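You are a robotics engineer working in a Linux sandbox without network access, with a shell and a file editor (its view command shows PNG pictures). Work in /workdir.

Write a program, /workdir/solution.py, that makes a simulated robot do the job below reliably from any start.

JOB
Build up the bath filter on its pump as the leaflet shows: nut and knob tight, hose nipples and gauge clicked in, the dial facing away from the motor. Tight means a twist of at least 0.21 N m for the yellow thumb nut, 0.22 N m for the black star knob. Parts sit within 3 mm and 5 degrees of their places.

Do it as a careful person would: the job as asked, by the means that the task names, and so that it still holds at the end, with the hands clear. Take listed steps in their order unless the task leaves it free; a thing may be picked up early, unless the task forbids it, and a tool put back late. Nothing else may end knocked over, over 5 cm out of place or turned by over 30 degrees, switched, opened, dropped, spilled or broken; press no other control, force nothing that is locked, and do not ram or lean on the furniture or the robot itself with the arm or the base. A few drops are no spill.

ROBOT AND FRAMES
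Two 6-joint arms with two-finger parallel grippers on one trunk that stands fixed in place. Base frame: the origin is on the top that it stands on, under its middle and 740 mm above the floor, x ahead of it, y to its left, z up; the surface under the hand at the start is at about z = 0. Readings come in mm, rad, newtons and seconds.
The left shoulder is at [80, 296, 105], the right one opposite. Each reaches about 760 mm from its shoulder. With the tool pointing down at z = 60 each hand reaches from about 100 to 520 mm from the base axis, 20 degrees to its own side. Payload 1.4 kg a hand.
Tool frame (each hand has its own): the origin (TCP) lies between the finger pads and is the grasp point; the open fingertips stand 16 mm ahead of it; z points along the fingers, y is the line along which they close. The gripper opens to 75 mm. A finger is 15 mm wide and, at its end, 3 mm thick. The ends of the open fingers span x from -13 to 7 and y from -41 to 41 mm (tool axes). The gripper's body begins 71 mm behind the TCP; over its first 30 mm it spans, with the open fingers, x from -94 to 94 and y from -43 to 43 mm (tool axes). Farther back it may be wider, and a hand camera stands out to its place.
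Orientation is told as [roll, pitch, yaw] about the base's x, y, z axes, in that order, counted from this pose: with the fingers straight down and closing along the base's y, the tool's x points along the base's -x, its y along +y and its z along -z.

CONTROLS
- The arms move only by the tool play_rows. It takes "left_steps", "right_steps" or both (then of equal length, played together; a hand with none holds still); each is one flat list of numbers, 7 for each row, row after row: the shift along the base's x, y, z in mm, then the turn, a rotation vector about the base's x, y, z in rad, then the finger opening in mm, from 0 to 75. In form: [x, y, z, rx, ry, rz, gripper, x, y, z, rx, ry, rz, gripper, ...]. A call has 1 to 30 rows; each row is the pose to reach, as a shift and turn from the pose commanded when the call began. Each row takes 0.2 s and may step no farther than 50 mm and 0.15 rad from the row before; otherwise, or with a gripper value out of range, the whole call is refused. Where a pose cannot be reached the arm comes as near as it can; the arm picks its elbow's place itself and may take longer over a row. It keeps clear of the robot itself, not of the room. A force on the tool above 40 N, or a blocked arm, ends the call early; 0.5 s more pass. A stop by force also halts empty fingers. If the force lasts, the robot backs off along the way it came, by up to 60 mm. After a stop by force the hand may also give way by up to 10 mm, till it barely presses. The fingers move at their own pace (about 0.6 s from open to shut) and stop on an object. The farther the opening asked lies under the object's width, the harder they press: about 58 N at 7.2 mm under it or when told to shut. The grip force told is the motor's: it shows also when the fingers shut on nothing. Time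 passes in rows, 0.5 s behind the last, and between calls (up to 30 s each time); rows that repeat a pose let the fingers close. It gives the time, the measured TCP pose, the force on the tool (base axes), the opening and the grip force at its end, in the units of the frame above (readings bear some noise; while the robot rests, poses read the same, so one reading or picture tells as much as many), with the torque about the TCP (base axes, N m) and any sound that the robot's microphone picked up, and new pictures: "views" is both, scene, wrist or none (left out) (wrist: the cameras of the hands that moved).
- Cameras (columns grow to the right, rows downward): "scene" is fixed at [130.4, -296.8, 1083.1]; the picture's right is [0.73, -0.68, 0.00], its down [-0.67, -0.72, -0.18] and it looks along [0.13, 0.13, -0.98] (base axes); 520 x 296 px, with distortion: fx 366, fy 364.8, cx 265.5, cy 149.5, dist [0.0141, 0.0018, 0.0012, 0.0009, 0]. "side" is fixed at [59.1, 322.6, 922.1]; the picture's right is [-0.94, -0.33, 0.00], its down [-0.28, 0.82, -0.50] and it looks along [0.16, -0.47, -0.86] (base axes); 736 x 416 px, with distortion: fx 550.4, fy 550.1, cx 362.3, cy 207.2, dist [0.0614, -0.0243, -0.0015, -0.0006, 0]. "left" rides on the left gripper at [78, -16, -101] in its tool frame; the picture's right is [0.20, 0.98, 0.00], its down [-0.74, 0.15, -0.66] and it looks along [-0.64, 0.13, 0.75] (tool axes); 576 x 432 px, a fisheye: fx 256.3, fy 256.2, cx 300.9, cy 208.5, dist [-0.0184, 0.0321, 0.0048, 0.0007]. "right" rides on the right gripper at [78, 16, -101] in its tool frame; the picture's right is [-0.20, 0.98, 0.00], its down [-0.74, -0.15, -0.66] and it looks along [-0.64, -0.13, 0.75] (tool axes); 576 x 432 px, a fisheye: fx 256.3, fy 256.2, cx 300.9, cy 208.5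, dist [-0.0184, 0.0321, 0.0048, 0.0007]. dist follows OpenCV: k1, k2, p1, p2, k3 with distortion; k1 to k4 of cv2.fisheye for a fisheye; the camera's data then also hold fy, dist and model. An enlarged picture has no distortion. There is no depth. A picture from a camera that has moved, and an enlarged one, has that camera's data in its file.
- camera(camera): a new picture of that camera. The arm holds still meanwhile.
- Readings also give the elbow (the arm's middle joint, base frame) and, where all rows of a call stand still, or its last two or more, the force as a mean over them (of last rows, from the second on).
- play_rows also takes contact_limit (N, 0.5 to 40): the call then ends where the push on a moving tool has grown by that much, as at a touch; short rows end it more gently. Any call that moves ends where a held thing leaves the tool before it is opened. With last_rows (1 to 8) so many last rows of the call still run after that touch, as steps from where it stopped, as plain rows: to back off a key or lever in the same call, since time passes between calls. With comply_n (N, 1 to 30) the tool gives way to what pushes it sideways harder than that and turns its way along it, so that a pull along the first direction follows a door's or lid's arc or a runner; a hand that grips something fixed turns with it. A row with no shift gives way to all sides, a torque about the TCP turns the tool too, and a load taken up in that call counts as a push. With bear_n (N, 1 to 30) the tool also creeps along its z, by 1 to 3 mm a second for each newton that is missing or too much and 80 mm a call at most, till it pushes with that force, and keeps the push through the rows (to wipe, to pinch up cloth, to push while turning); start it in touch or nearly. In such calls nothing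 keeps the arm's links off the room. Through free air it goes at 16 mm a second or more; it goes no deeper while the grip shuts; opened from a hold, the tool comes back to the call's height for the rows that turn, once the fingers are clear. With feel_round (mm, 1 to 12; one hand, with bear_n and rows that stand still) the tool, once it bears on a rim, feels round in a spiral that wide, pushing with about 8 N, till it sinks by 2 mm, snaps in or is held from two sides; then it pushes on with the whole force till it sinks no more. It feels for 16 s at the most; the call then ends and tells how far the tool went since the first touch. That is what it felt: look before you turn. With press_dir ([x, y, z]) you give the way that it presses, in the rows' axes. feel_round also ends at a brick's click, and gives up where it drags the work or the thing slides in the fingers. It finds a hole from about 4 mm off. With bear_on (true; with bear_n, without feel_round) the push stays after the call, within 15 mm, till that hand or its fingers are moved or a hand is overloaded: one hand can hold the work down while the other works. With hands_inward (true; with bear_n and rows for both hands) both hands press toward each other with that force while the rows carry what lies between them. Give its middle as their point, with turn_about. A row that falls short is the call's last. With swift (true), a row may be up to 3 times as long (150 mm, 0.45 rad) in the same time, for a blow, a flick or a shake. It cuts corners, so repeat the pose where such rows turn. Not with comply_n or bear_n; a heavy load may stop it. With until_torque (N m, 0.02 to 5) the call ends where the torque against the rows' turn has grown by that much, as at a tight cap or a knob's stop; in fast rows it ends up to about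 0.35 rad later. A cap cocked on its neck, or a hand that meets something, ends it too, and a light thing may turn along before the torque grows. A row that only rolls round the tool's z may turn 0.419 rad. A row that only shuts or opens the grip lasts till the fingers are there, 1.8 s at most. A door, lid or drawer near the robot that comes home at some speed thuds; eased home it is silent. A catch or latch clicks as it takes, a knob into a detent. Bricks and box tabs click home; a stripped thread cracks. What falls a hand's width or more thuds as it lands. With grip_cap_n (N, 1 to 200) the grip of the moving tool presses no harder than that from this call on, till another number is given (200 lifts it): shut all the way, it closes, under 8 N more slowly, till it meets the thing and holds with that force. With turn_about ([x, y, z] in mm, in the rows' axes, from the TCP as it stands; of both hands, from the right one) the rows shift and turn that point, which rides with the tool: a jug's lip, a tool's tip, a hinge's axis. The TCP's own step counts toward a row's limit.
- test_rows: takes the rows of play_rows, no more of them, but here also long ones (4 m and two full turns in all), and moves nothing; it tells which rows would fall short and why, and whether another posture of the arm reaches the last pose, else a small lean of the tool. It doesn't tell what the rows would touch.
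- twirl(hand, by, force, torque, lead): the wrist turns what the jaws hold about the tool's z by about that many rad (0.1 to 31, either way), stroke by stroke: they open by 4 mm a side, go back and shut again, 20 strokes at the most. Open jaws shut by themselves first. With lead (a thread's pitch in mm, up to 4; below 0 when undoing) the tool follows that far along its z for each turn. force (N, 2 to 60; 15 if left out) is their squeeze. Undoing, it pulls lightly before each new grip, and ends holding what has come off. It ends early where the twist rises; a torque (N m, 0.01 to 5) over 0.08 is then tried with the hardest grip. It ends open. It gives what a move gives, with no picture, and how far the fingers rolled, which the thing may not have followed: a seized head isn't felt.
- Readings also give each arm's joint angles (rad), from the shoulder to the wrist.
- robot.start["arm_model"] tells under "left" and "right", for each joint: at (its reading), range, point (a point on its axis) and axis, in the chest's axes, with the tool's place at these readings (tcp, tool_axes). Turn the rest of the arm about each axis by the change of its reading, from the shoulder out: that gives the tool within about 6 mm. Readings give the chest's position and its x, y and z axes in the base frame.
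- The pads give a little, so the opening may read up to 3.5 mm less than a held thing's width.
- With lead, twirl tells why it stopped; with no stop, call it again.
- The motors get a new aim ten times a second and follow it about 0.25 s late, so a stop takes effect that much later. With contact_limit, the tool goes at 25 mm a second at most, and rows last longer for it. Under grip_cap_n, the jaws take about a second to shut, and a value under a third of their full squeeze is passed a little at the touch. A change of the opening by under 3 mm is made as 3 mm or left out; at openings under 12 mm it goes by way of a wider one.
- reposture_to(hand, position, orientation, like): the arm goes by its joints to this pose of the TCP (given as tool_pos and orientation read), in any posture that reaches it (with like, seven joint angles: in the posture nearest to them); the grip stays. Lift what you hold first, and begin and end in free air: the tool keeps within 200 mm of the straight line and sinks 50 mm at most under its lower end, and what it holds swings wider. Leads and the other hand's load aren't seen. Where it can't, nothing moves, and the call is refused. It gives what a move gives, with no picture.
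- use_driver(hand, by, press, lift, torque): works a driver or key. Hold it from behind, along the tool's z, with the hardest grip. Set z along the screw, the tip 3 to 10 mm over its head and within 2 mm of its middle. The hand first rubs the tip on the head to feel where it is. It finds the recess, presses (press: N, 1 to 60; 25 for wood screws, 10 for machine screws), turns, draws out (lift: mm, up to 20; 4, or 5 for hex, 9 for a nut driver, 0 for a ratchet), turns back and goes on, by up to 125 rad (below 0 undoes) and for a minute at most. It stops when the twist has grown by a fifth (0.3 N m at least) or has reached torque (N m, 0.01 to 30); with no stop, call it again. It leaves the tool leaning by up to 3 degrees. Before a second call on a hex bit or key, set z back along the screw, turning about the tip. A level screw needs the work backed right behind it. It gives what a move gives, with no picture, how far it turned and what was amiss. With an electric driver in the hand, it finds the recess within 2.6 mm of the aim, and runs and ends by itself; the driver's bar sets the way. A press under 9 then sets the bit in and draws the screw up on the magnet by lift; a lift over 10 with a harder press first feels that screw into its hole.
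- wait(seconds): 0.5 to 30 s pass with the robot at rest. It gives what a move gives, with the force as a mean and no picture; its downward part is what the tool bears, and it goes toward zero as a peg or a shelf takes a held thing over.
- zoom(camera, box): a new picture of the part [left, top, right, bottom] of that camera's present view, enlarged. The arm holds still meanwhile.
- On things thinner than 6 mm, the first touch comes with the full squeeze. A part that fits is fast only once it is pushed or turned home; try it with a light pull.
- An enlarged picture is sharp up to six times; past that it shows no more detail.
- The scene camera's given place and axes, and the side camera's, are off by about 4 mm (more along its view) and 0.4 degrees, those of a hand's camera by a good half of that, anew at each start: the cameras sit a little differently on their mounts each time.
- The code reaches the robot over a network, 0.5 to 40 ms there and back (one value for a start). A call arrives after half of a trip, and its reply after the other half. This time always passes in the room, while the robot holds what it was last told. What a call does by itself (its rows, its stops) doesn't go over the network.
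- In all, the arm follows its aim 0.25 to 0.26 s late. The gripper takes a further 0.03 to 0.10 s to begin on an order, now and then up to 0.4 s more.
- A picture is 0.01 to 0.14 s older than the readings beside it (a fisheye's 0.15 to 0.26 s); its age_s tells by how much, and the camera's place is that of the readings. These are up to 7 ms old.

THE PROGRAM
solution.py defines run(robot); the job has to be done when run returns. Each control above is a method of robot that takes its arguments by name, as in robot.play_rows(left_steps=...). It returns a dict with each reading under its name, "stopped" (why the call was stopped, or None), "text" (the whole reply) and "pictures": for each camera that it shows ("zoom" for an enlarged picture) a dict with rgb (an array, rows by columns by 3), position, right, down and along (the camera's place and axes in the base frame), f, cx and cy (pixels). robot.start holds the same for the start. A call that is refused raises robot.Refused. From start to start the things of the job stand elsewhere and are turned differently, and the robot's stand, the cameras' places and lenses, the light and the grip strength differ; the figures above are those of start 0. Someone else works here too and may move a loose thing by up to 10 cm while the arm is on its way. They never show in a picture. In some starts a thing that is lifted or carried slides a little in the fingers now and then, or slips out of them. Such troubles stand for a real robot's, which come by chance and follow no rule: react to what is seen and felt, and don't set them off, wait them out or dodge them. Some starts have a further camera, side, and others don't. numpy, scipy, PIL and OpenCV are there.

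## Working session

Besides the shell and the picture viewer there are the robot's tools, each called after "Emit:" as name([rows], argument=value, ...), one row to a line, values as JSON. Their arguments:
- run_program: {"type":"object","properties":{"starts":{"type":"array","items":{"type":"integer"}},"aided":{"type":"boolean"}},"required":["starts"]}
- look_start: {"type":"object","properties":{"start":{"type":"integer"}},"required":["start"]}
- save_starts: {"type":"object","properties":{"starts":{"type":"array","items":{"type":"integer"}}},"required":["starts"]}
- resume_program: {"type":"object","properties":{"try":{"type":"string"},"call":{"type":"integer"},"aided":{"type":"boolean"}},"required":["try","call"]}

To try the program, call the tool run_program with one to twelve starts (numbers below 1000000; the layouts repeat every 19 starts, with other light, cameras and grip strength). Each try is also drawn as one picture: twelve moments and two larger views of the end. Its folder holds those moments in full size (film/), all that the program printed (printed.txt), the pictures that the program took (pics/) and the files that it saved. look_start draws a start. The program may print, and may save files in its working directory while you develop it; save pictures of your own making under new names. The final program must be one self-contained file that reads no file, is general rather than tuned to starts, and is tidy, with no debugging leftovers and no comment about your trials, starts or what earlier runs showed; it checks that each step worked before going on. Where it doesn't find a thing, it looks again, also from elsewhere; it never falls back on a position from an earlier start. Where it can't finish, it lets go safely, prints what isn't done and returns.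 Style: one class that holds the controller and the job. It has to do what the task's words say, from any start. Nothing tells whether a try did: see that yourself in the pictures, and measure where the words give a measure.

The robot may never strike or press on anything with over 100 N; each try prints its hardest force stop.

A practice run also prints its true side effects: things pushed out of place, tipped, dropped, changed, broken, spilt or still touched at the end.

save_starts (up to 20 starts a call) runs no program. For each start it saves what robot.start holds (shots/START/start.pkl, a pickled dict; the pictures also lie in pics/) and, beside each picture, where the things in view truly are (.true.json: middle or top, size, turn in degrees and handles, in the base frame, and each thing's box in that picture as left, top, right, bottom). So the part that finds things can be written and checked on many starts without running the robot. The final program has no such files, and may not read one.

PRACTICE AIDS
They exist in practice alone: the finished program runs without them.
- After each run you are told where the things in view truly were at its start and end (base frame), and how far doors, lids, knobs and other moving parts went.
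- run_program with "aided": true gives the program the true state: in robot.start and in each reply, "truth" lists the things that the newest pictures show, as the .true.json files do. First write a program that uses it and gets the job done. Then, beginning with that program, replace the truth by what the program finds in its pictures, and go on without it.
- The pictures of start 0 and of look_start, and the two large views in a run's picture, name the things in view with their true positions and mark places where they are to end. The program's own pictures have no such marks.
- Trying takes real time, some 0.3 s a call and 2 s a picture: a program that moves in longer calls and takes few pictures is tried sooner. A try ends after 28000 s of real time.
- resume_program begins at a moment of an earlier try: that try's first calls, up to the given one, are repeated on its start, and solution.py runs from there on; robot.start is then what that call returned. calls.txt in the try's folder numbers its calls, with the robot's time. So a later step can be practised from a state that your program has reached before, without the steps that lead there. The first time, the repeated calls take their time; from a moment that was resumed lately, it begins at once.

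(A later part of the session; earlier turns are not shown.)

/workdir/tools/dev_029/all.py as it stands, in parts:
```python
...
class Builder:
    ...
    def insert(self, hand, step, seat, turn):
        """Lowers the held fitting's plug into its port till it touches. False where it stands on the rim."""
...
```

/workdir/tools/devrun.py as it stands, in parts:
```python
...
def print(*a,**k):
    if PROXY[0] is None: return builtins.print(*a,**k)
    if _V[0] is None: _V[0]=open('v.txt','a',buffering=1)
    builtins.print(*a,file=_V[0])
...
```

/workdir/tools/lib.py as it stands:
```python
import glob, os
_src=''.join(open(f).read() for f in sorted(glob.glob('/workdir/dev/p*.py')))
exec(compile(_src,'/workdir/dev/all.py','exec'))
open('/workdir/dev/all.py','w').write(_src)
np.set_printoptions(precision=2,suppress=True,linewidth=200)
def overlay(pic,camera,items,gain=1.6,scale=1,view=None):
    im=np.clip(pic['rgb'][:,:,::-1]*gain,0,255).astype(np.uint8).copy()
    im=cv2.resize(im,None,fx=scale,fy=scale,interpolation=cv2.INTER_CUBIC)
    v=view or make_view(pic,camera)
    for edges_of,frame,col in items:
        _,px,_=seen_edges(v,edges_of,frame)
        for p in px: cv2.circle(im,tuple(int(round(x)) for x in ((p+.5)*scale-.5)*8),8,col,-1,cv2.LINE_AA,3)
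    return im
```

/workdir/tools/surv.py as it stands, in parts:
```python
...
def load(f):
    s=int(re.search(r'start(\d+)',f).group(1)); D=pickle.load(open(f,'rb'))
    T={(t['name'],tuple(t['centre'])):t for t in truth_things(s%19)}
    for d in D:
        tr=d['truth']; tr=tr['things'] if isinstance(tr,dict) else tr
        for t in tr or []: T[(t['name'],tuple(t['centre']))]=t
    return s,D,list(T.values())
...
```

```bash
cd /workdir; cat dev/p2_vision.py dev/p4b_find.py
```

```text
# Cameras

def camera_pose(picture):
    u, _, vt = np.linalg.svd(np.array([picture["right"], picture["down"], picture["along"]], float).T)
    return pose(picture["position"], u @ vt)


def project(lens, camera, points):
    """Pixels of points in the base frame; points behind the camera land far outside."""
    x, y, z = carry(invert(camera), np.atleast_2d(points)).T
    if lens.get("model") == "fisheye":
        radius = np.hypot(x, y) + 1e-9
        angle = np.arctan2(radius, z)
        gain = angle * np.polyval(np.r_[lens["dist"][::-1], 1], np.minimum(angle, 1.4) ** 2) / radius
        x, y = x * gain, y * gain
    else:
        x, y = np.clip([x, y] / np.maximum(z, 1.0), -8, 8)
        if lens.get("model") == "radial":
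            k1, k2, p1, p2, k3 = lens["dist"]
            r2 = np.minimum(x * x + y * y, 1.5)
            gain = 1 + k1 * r2 + k2 * r2 ** 2 + k3 * r2 ** 3
            x, y = (x * gain + 2 * p1 * x * y + p2 * (r2 + 2 * x * x),
                    y * gain + 2 * p2 * x * y + p1 * (r2 + 2 * y * y))
    return np.c_[lens["f"] * x + lens["cx"], lens.get("fy", lens["f"]) * y + lens["cy"]]


def sample(image, pixels):
    pixels = np.asarray(pixels, np.float32)
    if not pixels.size:
        return np.zeros(pixels.shape[:-1] + image.shape[2:], image.dtype)
    grid = pixels if pixels.ndim == 3 else pixels[None]
    values = cv2.remap(image, grid[..., 0], grid[..., 1], cv2.INTER_LINEAR, borderMode=cv2.BORDER_REPLICATE)
    return values if pixels.ndim == 3 else values[0]


def within(image, pixels, margin=2):
    limit = np.array(image.shape[1::-1]) - 1 - margin
    return ((pixels >= margin) & (pixels <= limit)).all(-1)


def tones(rgb, blur=1.0):
    """Log brightness and two log colour ratios: edges in them hardly depend on the light."""
    r, g, b = np.log(cv2.GaussianBlur(rgb.astype(np.float32), (0, 0), blur) + 20).transpose(2, 0, 1)
    return np.dstack([(r + g + b) / 3, 1.2 * (r - b), 1.2 * (g - (r + b) / 2)])


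# Shapes. A piece is a turned profile of (height, radius), with a bore or rings of the same form, or with lobes.

def piece(profile, frame=np.eye(4), bore=(), rings=(), lobes=0, depth=0.0, clear=False):
    return SimpleNamespace(profile=np.array(profile, float), frame=frame, bore=np.array(bore, float),
                           rings=[*bore, *rings], lobes=lobes, depth=depth, clear=clear)


def bevelled(low, high, radius, bevel):
    return [(low, radius - bevel), (low + abs(bevel), radius), (high - abs(bevel), radius), (high, radius - bevel)]


def ring(centre, radius, count, lobes=0, depth=0.0):
    """Points of a level ring with their tangents."""
    angle = (np.arange(count) + 0.5) * 2 * np.pi / count
    curve = [(radius + depth * np.cos(lobes * a))[:, None] * np.c_[np.cos(a), np.sin(a), 0 * a]
             for a in (angle, angle + 1e-3)]
    return np.c_[curve[0] + centre, unit(curve[1] - curve[0])]


def line(start, end, count):
    start, end = np.array(start, float), np.array(end, float)
    share = (np.arange(count)[:, None] + 0.5) / count
    return np.c_[start + share * (end - start), np.tile(unit(end - start), (count, 1))]


def moved_edges(frame, edges):
    return np.c_[carry(frame, edges[:, :3]), edges[:, 3:] @ frame[:3, :3].T]


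def inside(pieces, points):
    result = np.zeros(points.shape[:-1], bool)
    for part in pieces:
        if not part.clear:
            x, y, z = np.moveaxis(carry(invert(part.frame), points), -1, 0)
            wall = np.interp(z, *part.profile.T) + part.depth * np.cos(part.lobes * np.arctan2(y, x))
            radius = np.hypot(x, y)
            hole = np.interp(z, *part.bore.T) + 0.05 if len(part.bore) else -1
            result |= ((z > part.profile[0, 0] + 0.05) & (z < part.profile[-1, 0] - 0.05)
                       & (radius < wall - 0.05) & (radius > hole))
    return result


def outline(pieces, eye):
    """The edges of a shape that are seen from `eye`, all in the shape's frame."""
    edges = []
    for part in pieces:
        own = []
        seen_from = carry(invert(part.frame), eye)
        for height, radius in part.profile:
            own.append(ring(UP * height, radius, int(16 + 2 * radius), part.lobes, part.depth))
        own += [ring(UP * height, radius, int(16 + 2 * radius)) for height, radius in part.rings]
        for (low, r0), (high, r1) in zip(part.profile[:-1], part.profile[1:]):
            if high - low > 2.5 and not part.lobes:
                taper = (r1 - r0) / (high - low)
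                cosine = (r0 + taper * (seen_from[2] - low)) / (np.hypot(*seen_from[:2]) + 1e-9)
                if abs(cosine) < 0.95:
                    for sign in (-1, 1):
                        out = heading(bearing(seen_from) + sign * np.arccos(cosine))
                        own.append(line(r0 * out + low * UP, r1 * out + high * UP, int(2 + (high - low) / 2)))
        edges.append(moved_edges(part.frame, np.vstack(own)))
    edges = np.vstack(edges)
    sight = unit(eye - edges[:, :3])
    rays = edges[:, None, :3] + sight[:, None] * np.geomspace(0.4, 70, 26)[:, None]
    return edges[~inside(pieces, rays).any(1)]


def hull_points(pieces):
    """Points that span each piece."""
    return [carry(part.frame, np.vstack([ring(UP * height, radius + part.depth, 16)[:, :3]
                                         for height, radius in part.profile])) for part in pieces]


# Fitting a shape to the edges in a picture

def cover(view, solids, margin=1.5):
    """Marks as hidden what the convex solids (points in the base frame) cover in the view."""
    for points in solids:
        depth = carry(invert(view.camera), points)[:, 2]
        if depth.max() < 5:
            continue
        pixels = project(view.lens, view.camera, points[depth >= 5])
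        hull = cv2.convexHull(np.round(pixels).astype(np.int32))
        cv2.fillConvexPoly(view.hidden, hull, 1)
        width = 2 * margin * view.lens["f"] / max(np.median(depth), 60)
        cv2.polylines(view.hidden, [hull], True, 1, int(width + 2))


def seen_edges(view, shape, frame):
    """A shape's visible edge points: in the base frame, as pixels, and their normals there."""
    edges = moved_edges(frame, shape(carry(invert(frame), view.camera[:3, 3])))
    pixels = project(view.lens, view.camera, edges[:, :3])
    along = unit(project(view.lens, view.camera, edges[:, :3] + 0.05 * edges[:, 3:]) - pixels)
    keep = within(view.hidden, pixels, 4) & (sample(view.hidden, pixels) == 0)
    if view.screens:
        keep &= ~blocked(view.screens, view.camera[:3, 3], edges[:, :3])
    return edges[keep, :3], pixels[keep], np.c_[along[:, 1], -along[:, 0]][keep]


def nearest_edges(view, pixels, normals, reach):
    """How far along each normal the best edge lies, and how distinct it is (0 to 1)."""
    steps = np.arange(-reach - 2, reach + 2.01, max(0.5, reach / 14))
    along = np.c_[-normals[:, 1], normals[:, 0]]
    scan = pixels[:, None] + steps[:, None] * normals[:, None]
    profile = sum(sample(view.tones, scan + side * along[:, None]) for side in (-2, 0, 2)) / 3
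    slope = np.linalg.norm(np.gradient(profile, steps, axis=1), axis=2)
    peak = (slope >= np.roll(slope, 1, 1)) & (slope >= np.roll(slope, -1, 1))
    worth = peak * np.minimum(slope, 0.03 + 0.3 * slope) * np.exp(-0.5 * (steps / (0.7 * reach + 0.5)) ** 2)
    best = worth[:, 1:-1].argmax(1) + 1
    before, top, after = (slope[np.arange(len(best)), best + k] for k in (-1, 0, 1))
    fine = np.clip(0.5 * (before - after) / np.minimum(before - 2 * top + after, -1e-9), -1, 1)
    return steps[best] + fine * (steps[1] - steps[0]), np.clip(top / view.grain - 1, 0, 2) / 2


def best_shift(view, pixels, normals, reach):
    """The shift in pixels at which most of the edge points fall on edges that run their way."""
    stride = max(1.0, reach / 24)
    if stride not in view.slopes:
        smooth = cv2.GaussianBlur(view.tones, (0, 0), 0.7 * stride)
        dy, dx = np.gradient(smooth, axis=(0, 1))
        view.slopes[stride] = np.dstack([(dx * dx).sum(2), (dx * dy).sum(2), (dy * dy).sum(2)]) * (1 + stride ** 2 / 2)
    span = np.arange(-reach, reach + 0.01, stride)
    shifts = np.stack(np.meshgrid(span, span), -1).reshape(-1, 2)
    pick = np.linspace(0, len(pixels) - 1, min(len(pixels), 140)).astype(int)
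    xx, xy, yy = np.moveaxis(sample(view.slopes[stride], shifts[:, None] + pixels[pick]), -1, 0)
    nx, ny = normals[pick].T
    across = xx * nx * nx + 2 * xy * nx * ny + yy * ny * ny
    worth = np.maximum(2 * across - xx - yy, 0)
    worth = (worth / (worth + 0.03 ** 2)).mean(1) * (1 - 0.1 * (shifts ** 2).sum(1) / reach ** 2)
    return shifts[worth.argmax()]


def fit(view, shape, guess, spread, search=0.0, reach=2.5, start=np.zeros(6)):
    """Fits a shape's pose to a view, from a guess with a 6 x 6 covariance.

    It first slides the outline by up to `search` mm and then follows edges within `reach` mm.
    """
    scale = view.lens["f"] / np.linalg.norm(guess[:3, 3] - view.camera[:3, 3])
    prior = np.linalg.inv(spread)
    result = SimpleNamespace(pose=nudged(guess, start), step=start, spread=spread, support=0.0, count=0, surprise=0.0)
    ranges = np.maximum(np.geomspace(reach, 0.4, 6) * scale, 1.5)
    for turn, span in enumerate(np.r_[[2.0] * bool(search), ranges]):
        points, pixels, normals = seen_edges(view, shape, result.pose)
        if len(points) < 15:
            result.support = 0.0
            return result
        if search and turn == 0:
            offset = normals @ best_shift(view, pixels, normals, np.ceil(search * scale))
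            distinct = np.ones(len(points))
        else:
            offset, distinct = nearest_edges(view, pixels, normals, span)
        target = (pixels * normals).sum(1) + offset
        local = carry(invert(result.pose), points)
        noise = max(0.4, 0.08 * scale) * np.sqrt(max(len(points) / 40, 1))
        for again in range(3):
            points = carry(result.pose, local)
            miss = (project(view.lens, view.camera, points) * normals).sum(1) - target
            pull = np.stack([(project(view.lens, view.camera, points + 0.01 * axis) * normals).sum(1)
                             - target - miss for axis in np.eye(3)], 1) / 0.01
            slopes = np.c_[pull, np.cross(points - result.pose[:3, 3], pull)]
            width = np.inf if search and turn == 0 else max(span / (2 + again), 0.6)
            weight = distinct / (1 + (miss / width) ** 2) ** 2 / noise ** 2
            if search and turn == 0:
                weight = weight / 25
            information = slopes.T @ (weight[:, None] * slopes) + prior
            result.step = result.step - np.linalg.solve(information, slopes.T @ (weight * miss) + prior @ result.step)
            result.pose = nudged(guess, result.step)
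    result.spread = np.linalg.inv(information)
    result.count = len(points)
    result.support = float(np.mean(distinct * (np.abs(miss) < max(0.9, 0.25 * scale))))
    result.surprise = float(np.sqrt(result.step @ prior @ result.step))
    return result


def merit(found):
    return found.support - 0.002 * found.surprise ** 2


def best_fit(view, shape, guess, spread, search, enough, tries, reach=2.5):
    """Fits from the guess, and then from poses that lie in its line of sight, till a fit has enough support."""
    centre = carry(guess, shape(carry(invert(guess), view.camera[:3, 3]))[:, :3].mean(0))
    across = np.linalg.svd((centre - view.camera[:3, 3])[None])[2][1:] @ lever(centre - guess[:3, 3])[:3]
    starts = np.random.default_rng(0).normal(0, 1.5, (tries // 2, 6)) @ np.linalg.cholesky(spread).T
    starts -= starts @ across.T @ np.linalg.solve(across @ spread @ across.T, across @ spread)
    best = fit(view, shape, guess, spread, search, reach)
    for start in np.stack([starts, -starts], 1).reshape(-1, 6):
        if best.support < enough:
            best = max(best, fit(view, shape, guess, spread, search, reach, start), key=merit)
    return best


def make_view(picture, camera):
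    shades = tones(picture["rgb"])
    grain = np.median(np.linalg.norm(np.diff(shades, axis=1), axis=2))
    return SimpleNamespace(lens=picture, camera=camera, tones=shades, grain=float(np.clip(grain, 0.004, 0.012)),
                           hidden=np.zeros(shades.shape[:2], np.uint8), screens=(), slopes={})


def plan_view(shots, low, high):
    """Joins pictures (with their camera poses) from one place into a view straight down on a piece of the bench."""
    eye = shots[0][1][:3, 3]
    camera = pose(eye, np.diag([1.0, -1.0, -1.0]))
    x, y = np.meshgrid(np.arange(low[0], high[0], PLAN_STEP), np.arange(high[1], low[1], -PLAN_STEP))
    rgb, hidden = np.zeros(x.shape + (3,), np.uint8), np.ones(x.shape, np.uint8)
    for picture, place in shots:
        pixels = project(picture, place, np.c_[x.ravel(), y.ravel(), np.zeros(x.size)]).reshape(x.shape + (2,))
        shown = within(picture["rgb"], pixels, 0)
        rgb[shown], hidden[shown] = sample(picture["rgb"], pixels)[shown], 0
    view = make_view({"rgb": rgb, "f": eye[2] / PLAN_STEP, "cx": (eye[0] - low[0]) / PLAN_STEP,
                      "cy": (high[1] - eye[1]) / PLAN_STEP}, camera)
    view.hidden = cv2.dilate(hidden, np.ones((5, 5), np.uint8))
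    return view


def unproject(view, pixel, height):
    """The point at that height which a pixel of a plan view shows."""
    lens, eye = view.lens, view.camera[:3, 3]
    return eye + np.array([pixel[0] - lens["cx"], lens["cy"] - pixel[1], -lens["f"]]) * (eye[2] - height) / lens["f"]


def peaks(score, least, apart, most=40):
    """The pixels at which a score is highest within its surroundings, the best first."""
    rows, columns = np.nonzero((score >= ndimage.maximum_filter(score, 2 * int(apart) + 1)) & (score > least))
    return np.c_[columns, rows][np.argsort(-score[rows, columns])[:most]]


# Finding things in a view straight down

def colour_maps(view):
    """How well each pixel has each of the parts' colours, judged against the bench's own colour."""
    near = project(view.lens, view.camera, [(x, y, 0) for x in range(60, 480, 12) for y in range(-480, 400, 12)])
    near = near[within(view.hidden, near) & (sample(view.hidden, near) == 0)]
    seen = sample(view.tones, near) if len(near) > 100 else view.tones[view.hidden == 0]
    view.bench = np.median(seen[seen[:, 1] >= np.percentile(seen[:, 1], 40)], 0)
    light, warm, green = np.moveaxis(view.tones - view.bench, -1, 0).astype(np.float32)

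    def over(value, soft):
        return np.clip(0.5 + value / soft, 0, 1)

    grey = over(-warm - 0.12, 0.12) * over(warm + 0.62, 0.15)
    return {"red": over(-green - 0.17, 0.15), "yellow": over(green - 0.1, 0.1), "blue": over(-warm - 0.68, 0.3),
            "light": grey * over(light + 0.12, 0.2), "dark": grey * over(0.1 - light, 0.2), "clear": 1 + 0 * light}


def edge_maps(view):
    """The doubled direction of the edge at each pixel, as two maps that fade where there is none."""
    dy, dx = np.gradient(view.tones, axis=(0, 1))
    xx, xy, yy = (dx * dx).sum(2), (dx * dy).sum(2), (dy * dy).sum(2)
    weight = (view.hidden == 0) / (xx + yy + 0.02 ** 2)
    return np.float32((xx - yy) * weight), np.float32(2 * xy * weight)


def gathered(view, image, points, weights):
    """At each pixel, the weighted mean of an image over points that are laid round it."""
    eye = view.camera[:3, 3]
    offsets = points[:, :2] * (1, -1) * view.lens["f"] / (eye[2] - points[:, 2:3])
    half = int(np.abs(offsets).max()) + 3
    kernel = np.zeros((2 * half + 1,) * 2, np.float32)
    np.add.at(kernel, tuple(np.round(offsets[:, ::-1] + half).astype(int).T), weights / len(points))
    return cv2.filter2D(np.float32(image), -1, kernel, borderType=cv2.BORDER_CONSTANT)


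def edge_score(view, maps, edges):
    doubled = -2 * np.arctan2(edges[:, 4], edges[:, 3]) + np.pi
    return gathered(view, maps[0], edges, np.cos(doubled)) + gathered(view, maps[1], edges, np.sin(doubled))


def find_pump(view):
    """The pump's pose from its two rings and its deck's edges, or None."""
    colours = colour_maps(view)
    decal = np.vstack([ring(UP * DECK, radius, 24) for radius in (8, 11, 2.5, 16)])
    scores = (gathered(view, colours[name], decal, np.repeat([2, 2, -1, -3], 24)) for name in ("red", "blue"))
    reds, blues = ([unproject(view, pixel, DECK) for pixel in peaks(score, 0.35, 8)] for score in scores)
    guesses = [flat_pose(*(red + blue)[:2] / 2, 0, bearing(red - blue)) @ pose((0, -60, 0))
               for red in reds for blue in blues if abs(np.linalg.norm(red - blue) - 42) < 6]
    fits = [fit(view, lambda eye: DECK_EDGES, guess, np.diag([4, 4, 0.1, 1e-3, 1e-3, 0.07]) ** 2, reach=7)
            for guess in guesses]
    best = max(fits, key=lambda each: each.support, default=None)
    return flat_pose(*best.pose[:2, 3], 0, bearing(best.pose[:3, 0])) if best and best.support > 0.45 else None


def find_leaflet(view, pump):
    """The leaflet's pose from the lower edge of its sheet, which stands behind the pump, or None."""
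    paper = np.clip((view.tones[..., 0] - view.bench[0] - 0.25) / 0.15, -1, 1) * (view.hidden == 0)
    bands = ((line((4, -208, 0), (4, 208, 0), 100), 1), (line((-5, -208, 0), (-5, 208, 0), 100), -1),
             (line((4, 214, 0), (4, 270, 0), 25), -1), (line((4, -214, 0), (4, -270, 0), 25), -1))
    points, weights = np.vstack([band for band, _ in bands]), np.hstack([[sign] * len(band) for band, sign in bands])
    window = np.zeros_like(view.hidden)
    corners = carry(pump, [(110, -250, 0), (290, -250, 0), (290, 250, 0), (110, 250, 0)])
    cv2.fillConvexPoly(window, project(view.lens, view.camera, corners).astype(np.int32), 1)
    best, frame = 0.3, None
    for yaw in bearing(pump[:3, 0]) + np.arange(-20, 20.1, 1.25) * DEG:
        score = gathered(view, paper, carry(flat_pose(0, 0, 0, yaw), points[:, :3]), weights) * window
        if score.max() > best:
            best = score.max()
            frame = flat_pose(*unproject(view, np.unravel_index(score.argmax(), score.shape)[::-1], 0), yaw)
    return frame


def lying_pose(view, colour, kind, place):
    """How well and in which pose a fitting's outline (a gauge's stem) fits the colour round a place."""
    along = np.arange(2, 53, 2.5)
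    wall = np.interp(along, (15, 16, 29, 30), (5, 9.5, 9.5, 5.4))
    rows = [(0 * along, side * (wall + more), along, weight + 0 * along)
            for side in (-1, 1) for more, weight in ((-2.5, 2), (2.5, -2))]
    marks = np.vstack([np.transpose(row) for row in rows] + [[(0, y, z, -4) for y in (-3, 0, 3) for z in (-3, 57)]])
    span = np.arange(-6, 7.0)
    if kind == "gauge":
        marks, span = np.array([(0, y, z, 1) for y in (-3, 3) for z in range(3, 24, 2)], float), np.zeros(1)
    shifts = np.stack(np.meshgrid(span, span), -1).reshape(-1, 2)
    frames = [resting(kind, *(place + heading(yaw) * (ANCHOR[kind] - MIDDLE[kind]))[:2], yaw)
              for yaw in np.arange(0, 360, 5) * DEG]
    scores = np.array([sample(colour, shifts[:, None] + project(view.lens, view.camera, carry(frame, marks[:, :3])))
                       @ marks[:, 3] / len(marks) for frame in frames])
    turn, shift = np.unravel_index(ndimage.gaussian_filter1d(scores, 1.5, 0, mode="wrap").argmax(), scores.shape)
    return scores[turn, shift], shifted(frames[turn], np.r_[shifts[shift] * (1, -1), 0] * PLAN_STEP)


def sleeve_pose(view, pixel):
    """How well and where the sleeve fits a ring that is either its top or its foot."""
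    spread = np.diag([4, 4, 0.1, 1e-3, 1e-3, 1e-3]) ** 2
    found = max((fit(view, edges_of("sleeve"), resting("sleeve", *unproject(view, pixel, height)[:2]), spread)
                 for height in (0, HEIGHT["sleeve"])), key=lambda each: each.support)
    return found.support, found.pose


def find_parts(view, barred):
    """Things on the bench that look like parts, the likeliest first; none with its middle on a barred pixel."""
    colours, maps, found = colour_maps(view), edge_maps(view), []
    for kind, (rims, radii, tints) in FACES.items():
        top = HEIGHT[kind] * (0.6 if kind == "nipple" else 1)
        face = np.vstack([ring(UP * top, radius, 16)[:, :3] for radius in radii])
        edges = [ring(UP * top, radius, int(4 * radius)) for radius in rims]
        shape = edge_score(view, maps, np.vstack(edges)) if edges else 1.0
        for tint in tints:
            scores = shape * gathered(view, colours[tint], face, 1) * (barred == 0)
            for pixel in peaks(scores + 1e-3 * cv2.blur(scores, (9, 9)), 0.3, 8, 8):
                place, score = unproject(view, pixel, top) * (1, 1, 0), scores[pixel[1], pixel[0]]
                frame = pose(place)
                if kind in FITTINGS:
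                    match, frame = lying_pose(view, colours["yellow" if kind == "gauge" else tint], kind, place)
                    score *= 1.2 * match
                elif kind == "sleeve":
                    match, frame = sleeve_pose(view, pixel)
                    score = (score + match) / 2
                tone = np.median(sample(view.tones, project(view.lens, view.camera, face + place)), 0) - view.bench
                found.append(SimpleNamespace(kind=kind, tint=tint, pose=frame, pixel=pixel, tone=tone, score=score,
                                             fitted=False, shiny=False))
    kept = []
    for each in sorted(found, key=lambda each: -each.score):
        if all(np.linalg.norm(each.pixel - other.pixel) > 16 and apart(each, other) > 20 for other in kept):
            kept.append(each)
    return kept


def mirrors(view, frame):
    """Whether a light disc's side takes on the bench's colour, as steel does; None where the side is hidden."""
    eye = view.camera[:3, 3]
    ways = np.array([heading(bearing(eye - frame[:3, 3]) + turn) for turn in np.linspace(-0.8, 0.8, 15)])
    warmth = []
    for radius, height in ((23, 4), (16, 8), (29, 0)):
        points = frame[:3, 3] + radius * ways + height * UP
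        pixels = project(view.lens, view.camera, points)
        shown = within(view.hidden, pixels) & (sample(view.hidden, pixels) == 0) & ~blocked(view.screens, eye, points)
        if shown.sum() < 6:
            return None
        warmth.append(np.median(sample(view.tones, pixels[shown])[:, 1]))
    side, top, bench = warmth
    return bench - side < 0.43 * (bench - top)


def stem_turned(view, frame):
    """A lying gauge's pose, turned about its round case till its stem covers the most brass."""
    def silhouette(frame, hulls):
        marks = SimpleNamespace(lens=view.lens, camera=view.camera, hidden=np.zeros_like(view.hidden))
        cover(marks, [carry(frame, hull) for hull in hulls], 0)
        return marks.hidden > 0

    *stem, case = hull_points(SHAPES["gauge"])
    dial, free = carry(frame, UP * DIAL), (view.hidden == 0) & ~silhouette(frame, [case])
    brass = np.clip(((view.tones - np.median(view.tones[free], 0)) / (0.5, 0.25, 0.1)).max(2) - 1, -1, 1) * free
    brass *= (np.linalg.norm(dial - view.camera[:3, 3]) / view.lens["f"]) ** 2
    turn = max(range(-40, 41), key=lambda turn: brass[silhouette(swung(frame, dial, UP * turn * DEG), stem)].sum()
               - 12 * (turn != 0))
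    return swung(frame, dial, UP * turn * DEG)


# Seen from above: the radii of a part's round edges, those at which its colour shows, and its colours

FACES = {"disc": ((22.8, 6.8), (11, 18), ("blue", "light", "dark")), "nut": ((15.6, 6.6), (9, 13), ("yellow",)),
         "lid": ((29, 5), (12, 23), ("light",)), "knob": ((17,), (3, 11), ("dark",)),
         "sleeve": ((26.3, 30.3), (10,), ("clear",)), "nipple": ((), (3, 7), ("red", "blue")),
         "gauge": ((20,), (3, 13), ("dark",))}
ANCHOR = {"nipple": 22.4, "gauge": DIAL}
```

```bash
cd /workdir; cat tools/devrun.py | head -150
```

```text
"""Development wrapper: logging, overlays and checkpoints around the job code."""
import os,sys,pickle,time,json
os.environ.setdefault('OMP_NUM_THREADS','1')
sys.path.insert(0,'/workdir/tools')
import lib
from lib import *
import builtins
_V=[None]
def print(*a,**k):
    if PROXY[0] is None: return builtins.print(*a,**k)
    if _V[0] is None: _V[0]=open('v.txt','a',buffering=1)
    builtins.print(*a,file=_V[0])
def say(*a):
    builtins.print(*a)
    if PROXY[0] is not None: print('!!',*a)
lib.print=say
class Proxy:
    def __init__(s,robot): s.r=robot; s.start=robot.start; s.Refused=robot.Refused; s.n=0; s.log=[]; s.truth=robot.start.get('truth'); s.verbose=False; s.spent={}
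    def __getattr__(s,name):
        def f(**k):
            t=time.time(); r=getattr(s.r,name)(**k); s.n+=1; c=s.spent.setdefault(name,[0,0]); c[0]+=1; c[1]+=time.time()-t
            if r.get('truth') is not None: s.truth=r['truth']
            s.log.append((s.n,name,k,{a:b for a,b in r.items() if a not in('pictures',)}))
            if r.get('stopped'): print(f'   [{s.n}] STOP',r['stopped'])
            for l in r['text'].split('\n'):
                if any(w in l.lower() for w in('sound','click','thud','crack','heard','short')): print(f'   [{s.n}] TEXT',l)
            return r
        return f
FITS=[]; PROXY=[None]
_fit=lib.best_fit
def logged_fit(view,shape,guess,spread,search,enough,tries,reach=2.5):
    f=_fit(view,shape,guess,spread,search,enough,tries,reach); who=sys._getframe(1).f_code.co_name
    if who in('<genexpr>','<listcomp>'): who=sys._getframe(2).f_code.co_name
    if who in('find_pump','sleeve_pose') or PROXY[0] is None: return f
    n=PROXY[0].n; k=len(FITS)
    loc=sys._getframe(1).f_locals; part=loc.get('part'); nm=getattr(part,'kind','')
    print(f'   [{n}] fit{k} {who} {nm} step',f.step[:3],np.degrees(f.step[3:]),'sup %.2f n %d sur %.1f'%(f.support,f.count,f.surprise))
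    FITS.append(dict(n=n,who=who,name=nm,kind=getattr(part,'kind',''),lens={a:b for a,b in view.lens.items() if a!='rgb'},camera=view.camera,hidden=np.packbits(view.hidden),screens=view.screens,guess=guess,spread=spread,search=search,reach=reach,pose=f.pose,support=f.support,width=PROXY[0].b.width(view.hand) if hasattr(view,'hand') else 0))
    rgb=view.lens['rgb']; im=overlay(view.lens,view.camera,[(shape,f.pose,(0,255,0))],gain=float(np.clip(110/rgb.mean(),1,2.2)),view=view)
    cs,_=cv2.findContours(view.hidden,cv2.RETR_LIST,cv2.CHAIN_APPROX_SIMPLE); cv2.drawContours(im,cs,-1,(255,0,255),1)
    cv2.putText(im,f'{who} {nm} {f.support:.2f}',(4,im.shape[0]-8),0,.6,(0,255,255),2)
    cv2.imwrite(f'f{k:03d}.jpg',im)
    if not os.path.exists(f'r{n:04d}.npy'): pass
    return f
lib.best_fit=best_fit=logged_fit
def begin(robot,resume=None):
    p=Proxy(robot); PROXY[0]=p
    if resume:
        d=pickle.load(open(resume,'rb')); b=Builder.__new__(Builder); b.__dict__.update(d['b']); b.robot=p; p.n=d['n']
        b.state.update({k:v for k,v in robot.start.items() if k!='pictures'})
    else: b=Builder(p)
    p.b=b
    return b,p
def checkpoint(b,tag=''):
    p=b.robot; pickle.dump(dict(n=p.n,b={k:v for k,v in b.__dict__.items() if k not in('robot','survey')}),open(f'cp{p.n}.pkl','wb'))
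    print(f'== checkpoint {p.n} t={b.state["t"]} {tag}')
def finish(b):
    pickle.dump(dict(fits=FITS,log=b.robot.log),open('log.pkl','wb'))
    for h in HANDS:
        e=b.errors[b.unknowns(h)]; print('errors',h,np.degrees(e[:9]),e[9:12],np.degrees(e[12:15]),'base',e[15:18],np.degrees(e[18:]))
    print('scene_error',b.scene_error[:2,3],'pump',None if b.pump is None else b.pump[:2,3])
    print('time',{k:(v[0],round(v[1])) for k,v in b.robot.spent.items()},'cpu %d'%time.process_time())
NAMES={'blue filter grid':('blue grid','disc'),'white filter disc':('white disc','disc'),'black carbon disc':('carbon disc','disc'),'steel press plate':('steel plate','disc'),'clear filter sleeve':('sleeve','sleeve'),'grey filter lid':('lid','lid'),'yellow thumb nut':('nut','nut'),'black star knob':('knob','knob'),'red hose nipple':('red nipple','nipple'),'blue hose nipple':('blue nipple','nipple'),'pressure gauge':('gauge','gauge')}
def truth_things(start):
    import glob
    T={}
    for f in glob.glob(f'/workdir/shots/{start}/pics/*.true.json'):
        for t in json.load(open(f))['things']: T[(t['name'],tuple(t['centre']))]=t
    return list(T.values())
def truth_pose(t):
    name,kind=NAMES[t['name']]; c=t['centre']
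    if kind in('nipple','gauge'):
        return flat_pose(c[0],c[1],9.7 if kind=='nipple' else 10,(t['yaw']-90)*DEG)@pose(axes=rotation([0,np.pi/2,0]))@pose((0,0,-27 if kind=='nipple' else -33.4))
    return flat_pose(c[0],c[1],0,0)
def use_truth(b,start):
    for t in truth_things(start):
        if t['name'] in NAMES:
            name,kind=NAMES[t['name']]; b.parts.append(SimpleNamespace(name=name,kind=kind,tint=TINT[name],pose=truth_pose(t),fitted=False,score=1.0,tone=np.array([0,0,name=='white disc'])))
        c=t['centre']
        if t['name']=='fittings holder': b.pump=flat_pose(c[0],c[1],0,(t['yaw']+90)*DEG)@pose((5,355,0))
        if t['name']=='filter leaflet': b.leaflet=flat_pose(c[0],c[1],0,(t['yaw']+90)*DEG)@pose((-97,0,0))
def report(b,h,tag=''):
    s=b.state; print(f'  {tag} t={s["t"]} tool',b.tool(h)[:3,3],'F',s[h+'_force'],'T',s[h+'_wrist_torque'],'w',s[h+'_grip_width'],s[h+'_finger_force'])

TINT={'blue grid':'blue','white disc':'light','carbon disc':'dark','steel plate':'light','sleeve':'clear','lid':'light','nut':'yellow','knob':'dark','red nipple':'red','blue nipple':'blue','gauge':'dark'}
def inventory(b):
    print('pump',b.pump[:2,3],round(np.degrees(bearing(b.pump[:3,0]))),'leaflet',b.leaflet is not None)
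    print('parts',' | '.join('%s %s %d,%d %.2f'%(q.tint,q.kind,*middle(q)[:2],q.score)+(' h%d'%np.degrees(bearing(-q.pose[:3,2])) if q.kind in FITTINGS else '') for q in b.loose()))
_plan=Builder.plan
def logged_plan(self,step,parts):
    t=time.time(); p=_plan(self,step,parts)
    if p is None: print('PLAN none',step.name); return p
    print('PLAN',step.name,middle(p.part)[:2],p.hand,'lean',p.way.lean,'cost %.1f'%p.cost,'' if p.spot is None else 'via %s'%carry(p.spot,UP*MIDDLE[step.kind])[:2],'(%.1fs)'%(time.time()-t))
    return p
Builder.plan=logged_plan

def traced(name):
    f=getattr(Builder,name)
    def g(self,*a,**k):
        r=f(self,*a,**k)
        print('  [%d] t=%.0f %s ->'%(getattr(self.robot,'n',0),self.state['t'],name),*[('%.2f'%x if isinstance(x,float) else x) for x in (r if isinstance(r,tuple) else [r]) if not isinstance(x,(np.ndarray,SimpleNamespace))],
              *( ['%s lean %.0f turn %.0f cost %.1f'%(r.hand,r.lean/DEG,r.turn/DEG,r.cost)] if name=='plan_turn' else []))
        return r
    setattr(Builder,name,g)
for _n in('overlook','pick','lower','insert','see_standing','plan_turn','straddle','put_down','recover','screw','push_home','aim','drag'): traced(_n)
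_do=Builder.do
def logged_do(self,step):
    checkpoint(self,step.name); _do(self,step)
Builder.do=logged_do
_note=Builder.note
def logged_note(self,view,*a):
    _note(self,view,*a); inventory(self) if self.pump is not None else None
    cv2.imwrite('plan%d.jpg'%self.robot.n,view.lens['rgb'][...,::-1]) if PROXY[0] is not None else None
Builder.note=logged_note
def whole(robot,resume=None):
    import traceback
    b,p=begin(robot,resume); t0=time.time()
    if resume: b.survey=lambda:None
    try: b.build()
    except Exception: say(traceback.format_exc()[-900:])
    b.__dict__.pop('survey',None)
    finish(b); say('left:',len(b.steps),'real %d s'%(time.time()-t0))
```

```bash
cd /workdir; cat tools/exp3.py; cat tools/solution_dev.py; grep -n "joint 4" runs/029_start26/v.txt | head -10; wc -l runs/029_start26/v.txt; ls runs/029_start26 | head -30
```

```text
"""Survey, then drags."""
from devrun import *
def go(robot):
    import traceback
    b,p=begin(robot)
    try:
        b.survey(); say('missing',[s.name for s in b.steps if b.candidates(s,SURE)[1]],'t',b.state['t'])
        g=b.locate(STEPS[10])[0]
        if min(np.linalg.norm(middle(g)-f) for f in b.foot.values())>680:
            b.steps=b.steps[10:11]; b.survey=lambda:None; b.build()
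        else:
            for st in (STEPS[0],STEPS[8],STEPS[11],STEPS[10]):
                part=b.locate(st)[0]; m=middle(part)
                def outlets(part):
                    solids, points = b.neighbours(part), carry(levelled(part), shape_probes(part.kind)[:, :3])
                    for way in map(heading,TURNS[::4]):
                        if min(gaps(solids,np.c_[points+way*d,0*points[:,0]]).min() for d in (15,30,45))>12: yield 0,45*way
                b.outlets=outlets; pl=b.plan_drag(part)
                if pl is None: continue
                b.drag(part); q=min(b.loose(),key=lambda q:np.linalg.norm(middle(q)-m-pl.shift))
                say(st.name,'dip',round(np.degrees(np.arccos(-pl.run[0][2,2]))),'wanted',pl.shift[:2].round(),'got',(middle(q)-m)[:2].round(),q.kind)
    except Exception: say(traceback.format_exc()[-900:])
    b.__dict__.pop('survey',None); b.__dict__.pop('outlets',None); finish(b)
import sys; sys.path.insert(0,'/workdir/tools')
from devrun import whole
def run(robot): whole(robot)
72:   [301] TEXT right hand out of reach, approached as far as the arm can: row 5 (row 5: joint 4 at its end (1 is at the shoulder); short by 19.0 mm and 0.052 rad)
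74:   [305] TEXT right hand would fall short: row 2, 3, 4, 5, 6, 7, 8, 9, 10, 11, 12, 13, 14, 15, 16, 17, 18, 19, 20, 21, 22, 23, 24, 25, 26, 27, 28, 29, 30 (row 2: joint 4 at its end (1 is at the shoulder); short by 27.0 mm and 0.105 rad; another posture of the arm reaches the last pose)
75:   [306] TEXT right hand out of reach, approached as far as the arm can: row 2 (row 2: joint 4 at its end (1 is at the shoulder); short by 27.0 mm and 0.105 rad)
76:   [307] TEXT right hand out of reach, approached as far as the arm can: row 1 (row 1: joint 4 at its end (1 is at the shoulder); short by 16.0 mm and 0.105 rad)
78:   [308] TEXT right hand would fall short: row 1, 2, 3, 4, 5, 6, 7, 8, 9, 10, 11, 12, 13, 14, 15, 16, 17, 18, 19, 20, 21, 22, 23, 24, 25, 26, 27, 28, 29, 30 (row 1: joint 4 at its end (1 is at the shoulder); short by 15.0 mm and 0.07 rad; another posture of the arm reaches the last pose)
79:   [309] TEXT right hand out of reach, approached as far as the arm can: row 1 (row 1: joint 4 at its end (1 is at the shoulder); short by 15.0 mm and 0.07 rad)
80:   [310] TEXT right hand out of reach, approached as far as the arm can: row 1 (row 1: joint 4 at its end (1 is at the shoulder); short by 13.0 mm and 0.105 rad)
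82:   [311] TEXT right hand would fall short: row 1, 2, 3, 4, 5, 6, 7, 8, 9, 10, 11, 12, 13, 14, 15, 16, 17, 18, 19, 20, 21, 22, 23, 24, 25, 26, 27, 28, 29, 30 (row 1: joint 4 at its end (1 is at the shoulder); short by 23.0 mm and 0.14 rad; another posture of the arm reaches the last pose)
83:   [312] TEXT right hand out of reach, approached as far as the arm can: row 1 (row 1: joint 4 at its end (1 is at the shoulder); short by 9.0 mm and 0.052 rad)
84:   [313] TEXT right hand out of reach, approached as far as the arm can: row 1 (row 1: joint 4 at its end (1 is at the shoulder); short by 15.0 mm and 0.07 rad)
96 runs/029_start26/v.txt
calls.txt
cp30.pkl
f000.jpg
f001.jpg
f002.jpg
f003.jpg
f004.jpg
f005.jpg
f006.jpg
f007.jpg
f008.jpg
f009.jpg
f010.jpg
f011.jpg
f012.jpg
f013.jpg
f014.jpg
f015.jpg
film
film.png
log.pkl
pics
plan118.jpg
plan12.jpg
plan138.jpg
plan150.jpg
plan168.jpg
plan184.jpg
plan199.jpg
plan204.jpg
```

```bash
cd /workdir; export OMP_NUM_THREADS=1 OPENBLAS_NUM_THREADS=1; cut -c1-200 runs/029_start26/v.txt | sed -n 30,74p; cat tools/calls.py; cat > /tmp/a.py <<'E'
import sys,pickle; sys.path.insert(0,'/workdir/tools')
from lib import *
L=pickle.load(open('/workdir/runs/029_start26/log.pkl','rb'))['log']
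np.set_printoptions(precision=2,suppress=True,linewidth=200)
for n,name,k,r in L:
    if 270<=n<=308 and name=='play_rows':
        h='right' if 'right_steps' in k else 'left'
        st=np.array(k[h+'_steps']).reshape(-1,7)
        print(n,h,len(st),st[-1],'J',np.array(r['right_joint angles']),r['right_tool_pos'],r['stopped'])
E
python /tmp/a.py
```

```text
   [122] fit10 see_loose gauge step [-3.36 -4.02 -2.79] [ -0.43   0.49 -10.79] sup 0.28 n 171 sur 3.9
!! gauge: the gauge is not where it was
pump [342.39  33.46] 90 leaflet True
parts blue nipple 549,118 1.06 h-50 | light disc 19,108 0.98 | blue disc 253,144 0.98 | blue disc 198,-108 0.98 | blue disc 108,-76 0.98 | light disc -108,147 0.98 | light lid 616,-118 0.97 | yellow n
  [138] t=181 recover -> None
pump [342.39  33.46] 90 leaflet True
parts blue nipple 549,118 1.06 h-50 | light disc 19,108 0.98 | blue disc 198,-108 0.98 | blue disc 253,144 0.98 | light disc -108,147 0.98 | blue disc 108,-76 0.98 | light lid 616,-118 0.97 | yellow n
pump [342.39  33.46] 90 leaflet True
parts blue nipple 549,118 1.06 h-50 | light disc 19,108 0.98 | blue disc 198,-108 0.98 | blue disc 253,144 0.98 | blue disc 108,-76 0.98 | light disc -108,147 0.98 | light lid 616,-118 0.97 | yellow n
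pump [342.39  33.46] 90 leaflet True
parts blue nipple 549,118 1.06 h-50 | light disc 19,108 0.98 | blue disc 253,144 0.98 | light disc -108,147 0.98 | blue disc 198,-108 0.98 | blue disc 108,-76 0.97 | yellow nut 214,-29 0.97 | light li
pump [342.39  33.46] 90 leaflet True
parts blue nipple 549,118 1.06 h-50 | light disc 19,106 0.98 | blue disc 253,144 0.98 | blue disc 198,-108 0.98 | light disc -108,147 0.98 | blue disc 108,-76 0.97 | light lid 616,-118 0.97 | yellow n
pump [342.39  33.46] 90 leaflet True
parts blue nipple 549,118 1.06 h-50 | light disc 19,106 0.98 | blue disc 253,144 0.98 | blue disc 198,-108 0.98 | light disc -108,147 0.98 | blue disc 108,-76 0.97 | light lid 616,-118 0.97 | yellow n
pump [342.39  33.46] 90 leaflet True
parts blue nipple 549,118 1.06 h-50 | light disc 19,106 0.98 | blue disc 253,144 0.98 | blue disc 198,-108 0.98 | light disc -108,147 0.98 | blue disc 108,-76 0.97 | light lid 616,-118 0.97 | yellow n
   [212] fit11 see_fingers  step [ 0.85 -0.52 -0.86] [ 0.03 -0.06  0.18] sup 0.95 n 122 sur 0.8
   [213] fit12 see_pump  step [-0.59 10.99  7.04] [ 2.99  1.43 -3.52] sup 0.91 n 256 sur 3.0
   [216] fit13 see_pump  step [0.56 2.14 1.02] [ 0.5  -0.53 -0.06] sup 0.99 n 240 sur 1.7
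   [219] fit14 see_pump  step [ 0.27 -0.05 -0.04] [-0.02  0.19  0.08] sup 0.99 n 257 sur 0.9
pump [342.25  33.2 ] 90 leaflet True
parts blue nipple 549,117 1.06 h-50 | light disc 19,107 0.98 | blue disc 253,143 0.98 | blue disc 197,-108 0.98 | light disc -108,147 0.98 | blue disc 108,-76 0.97 | light lid 616,-119 0.97 | yellow n
pump [342.25  33.2 ] 90 leaflet True
parts blue nipple 549,117 1.06 h-50 | light disc 19,107 0.98 | blue disc 253,143 0.98 | blue disc 197,-108 0.98 | light disc -108,147 0.98 | blue disc 108,-76 0.97 | light lid 616,-119 0.97 | yellow n
pump [342.25  33.2 ] 90 leaflet True
parts blue nipple 549,117 1.06 h-50 | light disc 19,107 0.98 | blue disc 253,143 0.98 | blue disc 197,-108 0.98 | light disc -108,147 0.98 | blue disc 108,-76 0.97 | light lid 616,-119 0.97 | yellow n
pump [342.25  33.2 ] 90 leaflet True
parts blue nipple 549,117 1.06 h-50 | light disc 19,107 0.98 | blue disc 253,143 0.98 | blue disc 197,-108 0.98 | light disc -108,147 0.98 | blue disc 108,-76 0.97 | light lid 616,-119 0.97 | yellow n
PLAN none gauge
   [237] fit15 see_loose gauge step [10.41 -4.72  7.69] [ 2.21 -1.82 -6.2 ] sup 0.17 n 170 sur 10.3
!! gauge: the gauge is not where it was
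pump [342.25  33.2 ] 90 leaflet True
parts blue nipple 549,116 1.07 h-50 | light disc 19,108 0.99 | blue disc 198,-108 0.98 | blue disc 107,-76 0.98 | blue disc 253,144 0.98 | light lid 615,-118 0.97 | light disc -109,148 0.97 | yellow n
  [253] t=370 recover -> None
pump [342.25  33.2 ] 90 leaflet True
parts blue nipple 549,116 1.07 h-50 | light disc 19,108 0.99 | blue disc 198,-108 0.98 | blue disc 253,144 0.98 | blue disc 107,-76 0.98 | light lid 615,-118 0.97 | light disc -109,148 0.97 | yellow n
pump [342.25  33.2 ] 90 leaflet True
parts blue nipple 549,116 1.07 h-50 | light disc 19,108 0.98 | blue disc 198,-108 0.98 | blue disc 107,-76 0.98 | blue disc 253,144 0.98 | light lid 615,-118 0.97 | light disc -109,148 0.97 | yellow n
pump [342.25  33.2 ] 90 leaflet True
parts blue nipple 549,116 1.08 h-50 | light disc 19,108 0.98 | blue disc 198,-108 0.98 | blue disc 253,144 0.98 | blue disc 107,-76 0.98 | light lid 615,-118 0.97 | yellow nut 214,-29 0.97 | light dis
   [299] TEXT right hand would fall short: row 14, 24 (row 14: the arm can't take that pose from this posture; short by 4.0 mm and 0.017 rad; another posture of the arm reaches the last pose)
   [301] TEXT right hand out of reach, approached as far as the arm can: row 5 (row 5: joint 4 at its end (1 is at the shoulder); short by 19.0 mm and 0.052 rad)
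!! gauge: the right arm was held up: it fell short
   [305] TEXT right hand would fall short: row 2, 3, 4, 5, 6, 7, 8, 9, 10, 11, 12, 13, 14, 15, 16, 17, 18, 19, 20, 21, 22, 23, 24, 25, 26, 27, 28, 29, 30 (row 2: joint 4 at its end (1 is at the should
import sys,pickle,numpy as np
np.set_printoptions(precision=2,suppress=True,linewidth=200)
r=sys.argv[1]; a,b=int(sys.argv[2]),int(sys.argv[3])
L=pickle.load(open(f'/workdir/runs/{r}/log.pkl','rb'))['log']
st={}
for n,name,k,rep in L:
    prev=st; st=st|rep
    if a<=n<=b and name!='zoom':
        h='left' if 'left_steps' in k else 'right' if 'right_steps' in k else None
        if h is None: print(n,name,k); continue
        rows=np.array(k[h+'_steps']).reshape(-1,7)
        d=np.array(st[h+'_tool_pos'])-prev[h+'_tool_pos'] if prev else 0
        print(n,h,len(rows),'asked',rows[-1],'went',d,'at',st[h+'_tool_pos'],'F',st[h+'_force'],'w',st[h+'_grip_width'],{x:y for x,y in k.items() if 'steps' not in x},(rep.get('stopped') or '')[:60], rep.get('heard') or '')
283 left 15 [ -90.4  -422.72   30.02   -0.16   -0.23   -1.04   75.  ] J [-1.4   0.37  0.    1.02  0.95  1.58  0.06] [145.4, -779.8, 256.0] None
285 right 19 [402.2  476.47  -2.72   0.03  -0.01   1.4   75.  ] J [-0.03  0.38  0.    1.01  0.95  1.54  0.06] [549.8, -304.9, 255.3] None
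286 right 3 [-2.52  0.8  -1.67 -0.    0.01  0.   75.  ] J [-0.03  0.36  0.    1.04  0.94  1.54  0.06] [546.6, -304.4, 252.2] None
300 right 30 [-530.28   38.91  269.37    0.39   -1.02    1.65   75.  ] J [ 1.24 -0.77  0.    0.81  1.44  1.16 -0.32] [15.3, -264.0, 522.4] None
301 right 13 [  72.05  135.   -290.21   -1.08    0.48   -0.41   75.  ] J [ 0.94 -0.68  0.    1.23  1.48  0.98 -0.33] [60.4, -163.9, 416.7] None
303 left 19 [-96.69 426.59 -44.14   0.03   0.02   1.05  75.  ] J [ 0.94 -0.68  0.    1.23  1.48  0.99 -0.33] [60.9, -163.8, 416.7] None
304 left 3 [ 2.7   2.21  0.31  0.   -0.    0.   75.  ] J [ 0.94 -0.68  0.    1.23  1.48  0.99 -0.33] [60.9, -163.8, 416.7] None
306 right 30 [  57.28 -366.93  -30.43   -1.32   -0.22    2.16   75.  ] J [ 1.15 -0.68  0.    1.23  1.54  1.17 -0.26] [55.6, -177.7, 398.6] None
307 right 26 [  95.62  234.5  -172.4    -0.52    0.85    2.22   75.  ] J [ 1.19 -0.68  0.    1.23  1.54  1.2  -0.24] [54.1, -177.6, 397.4] None
```

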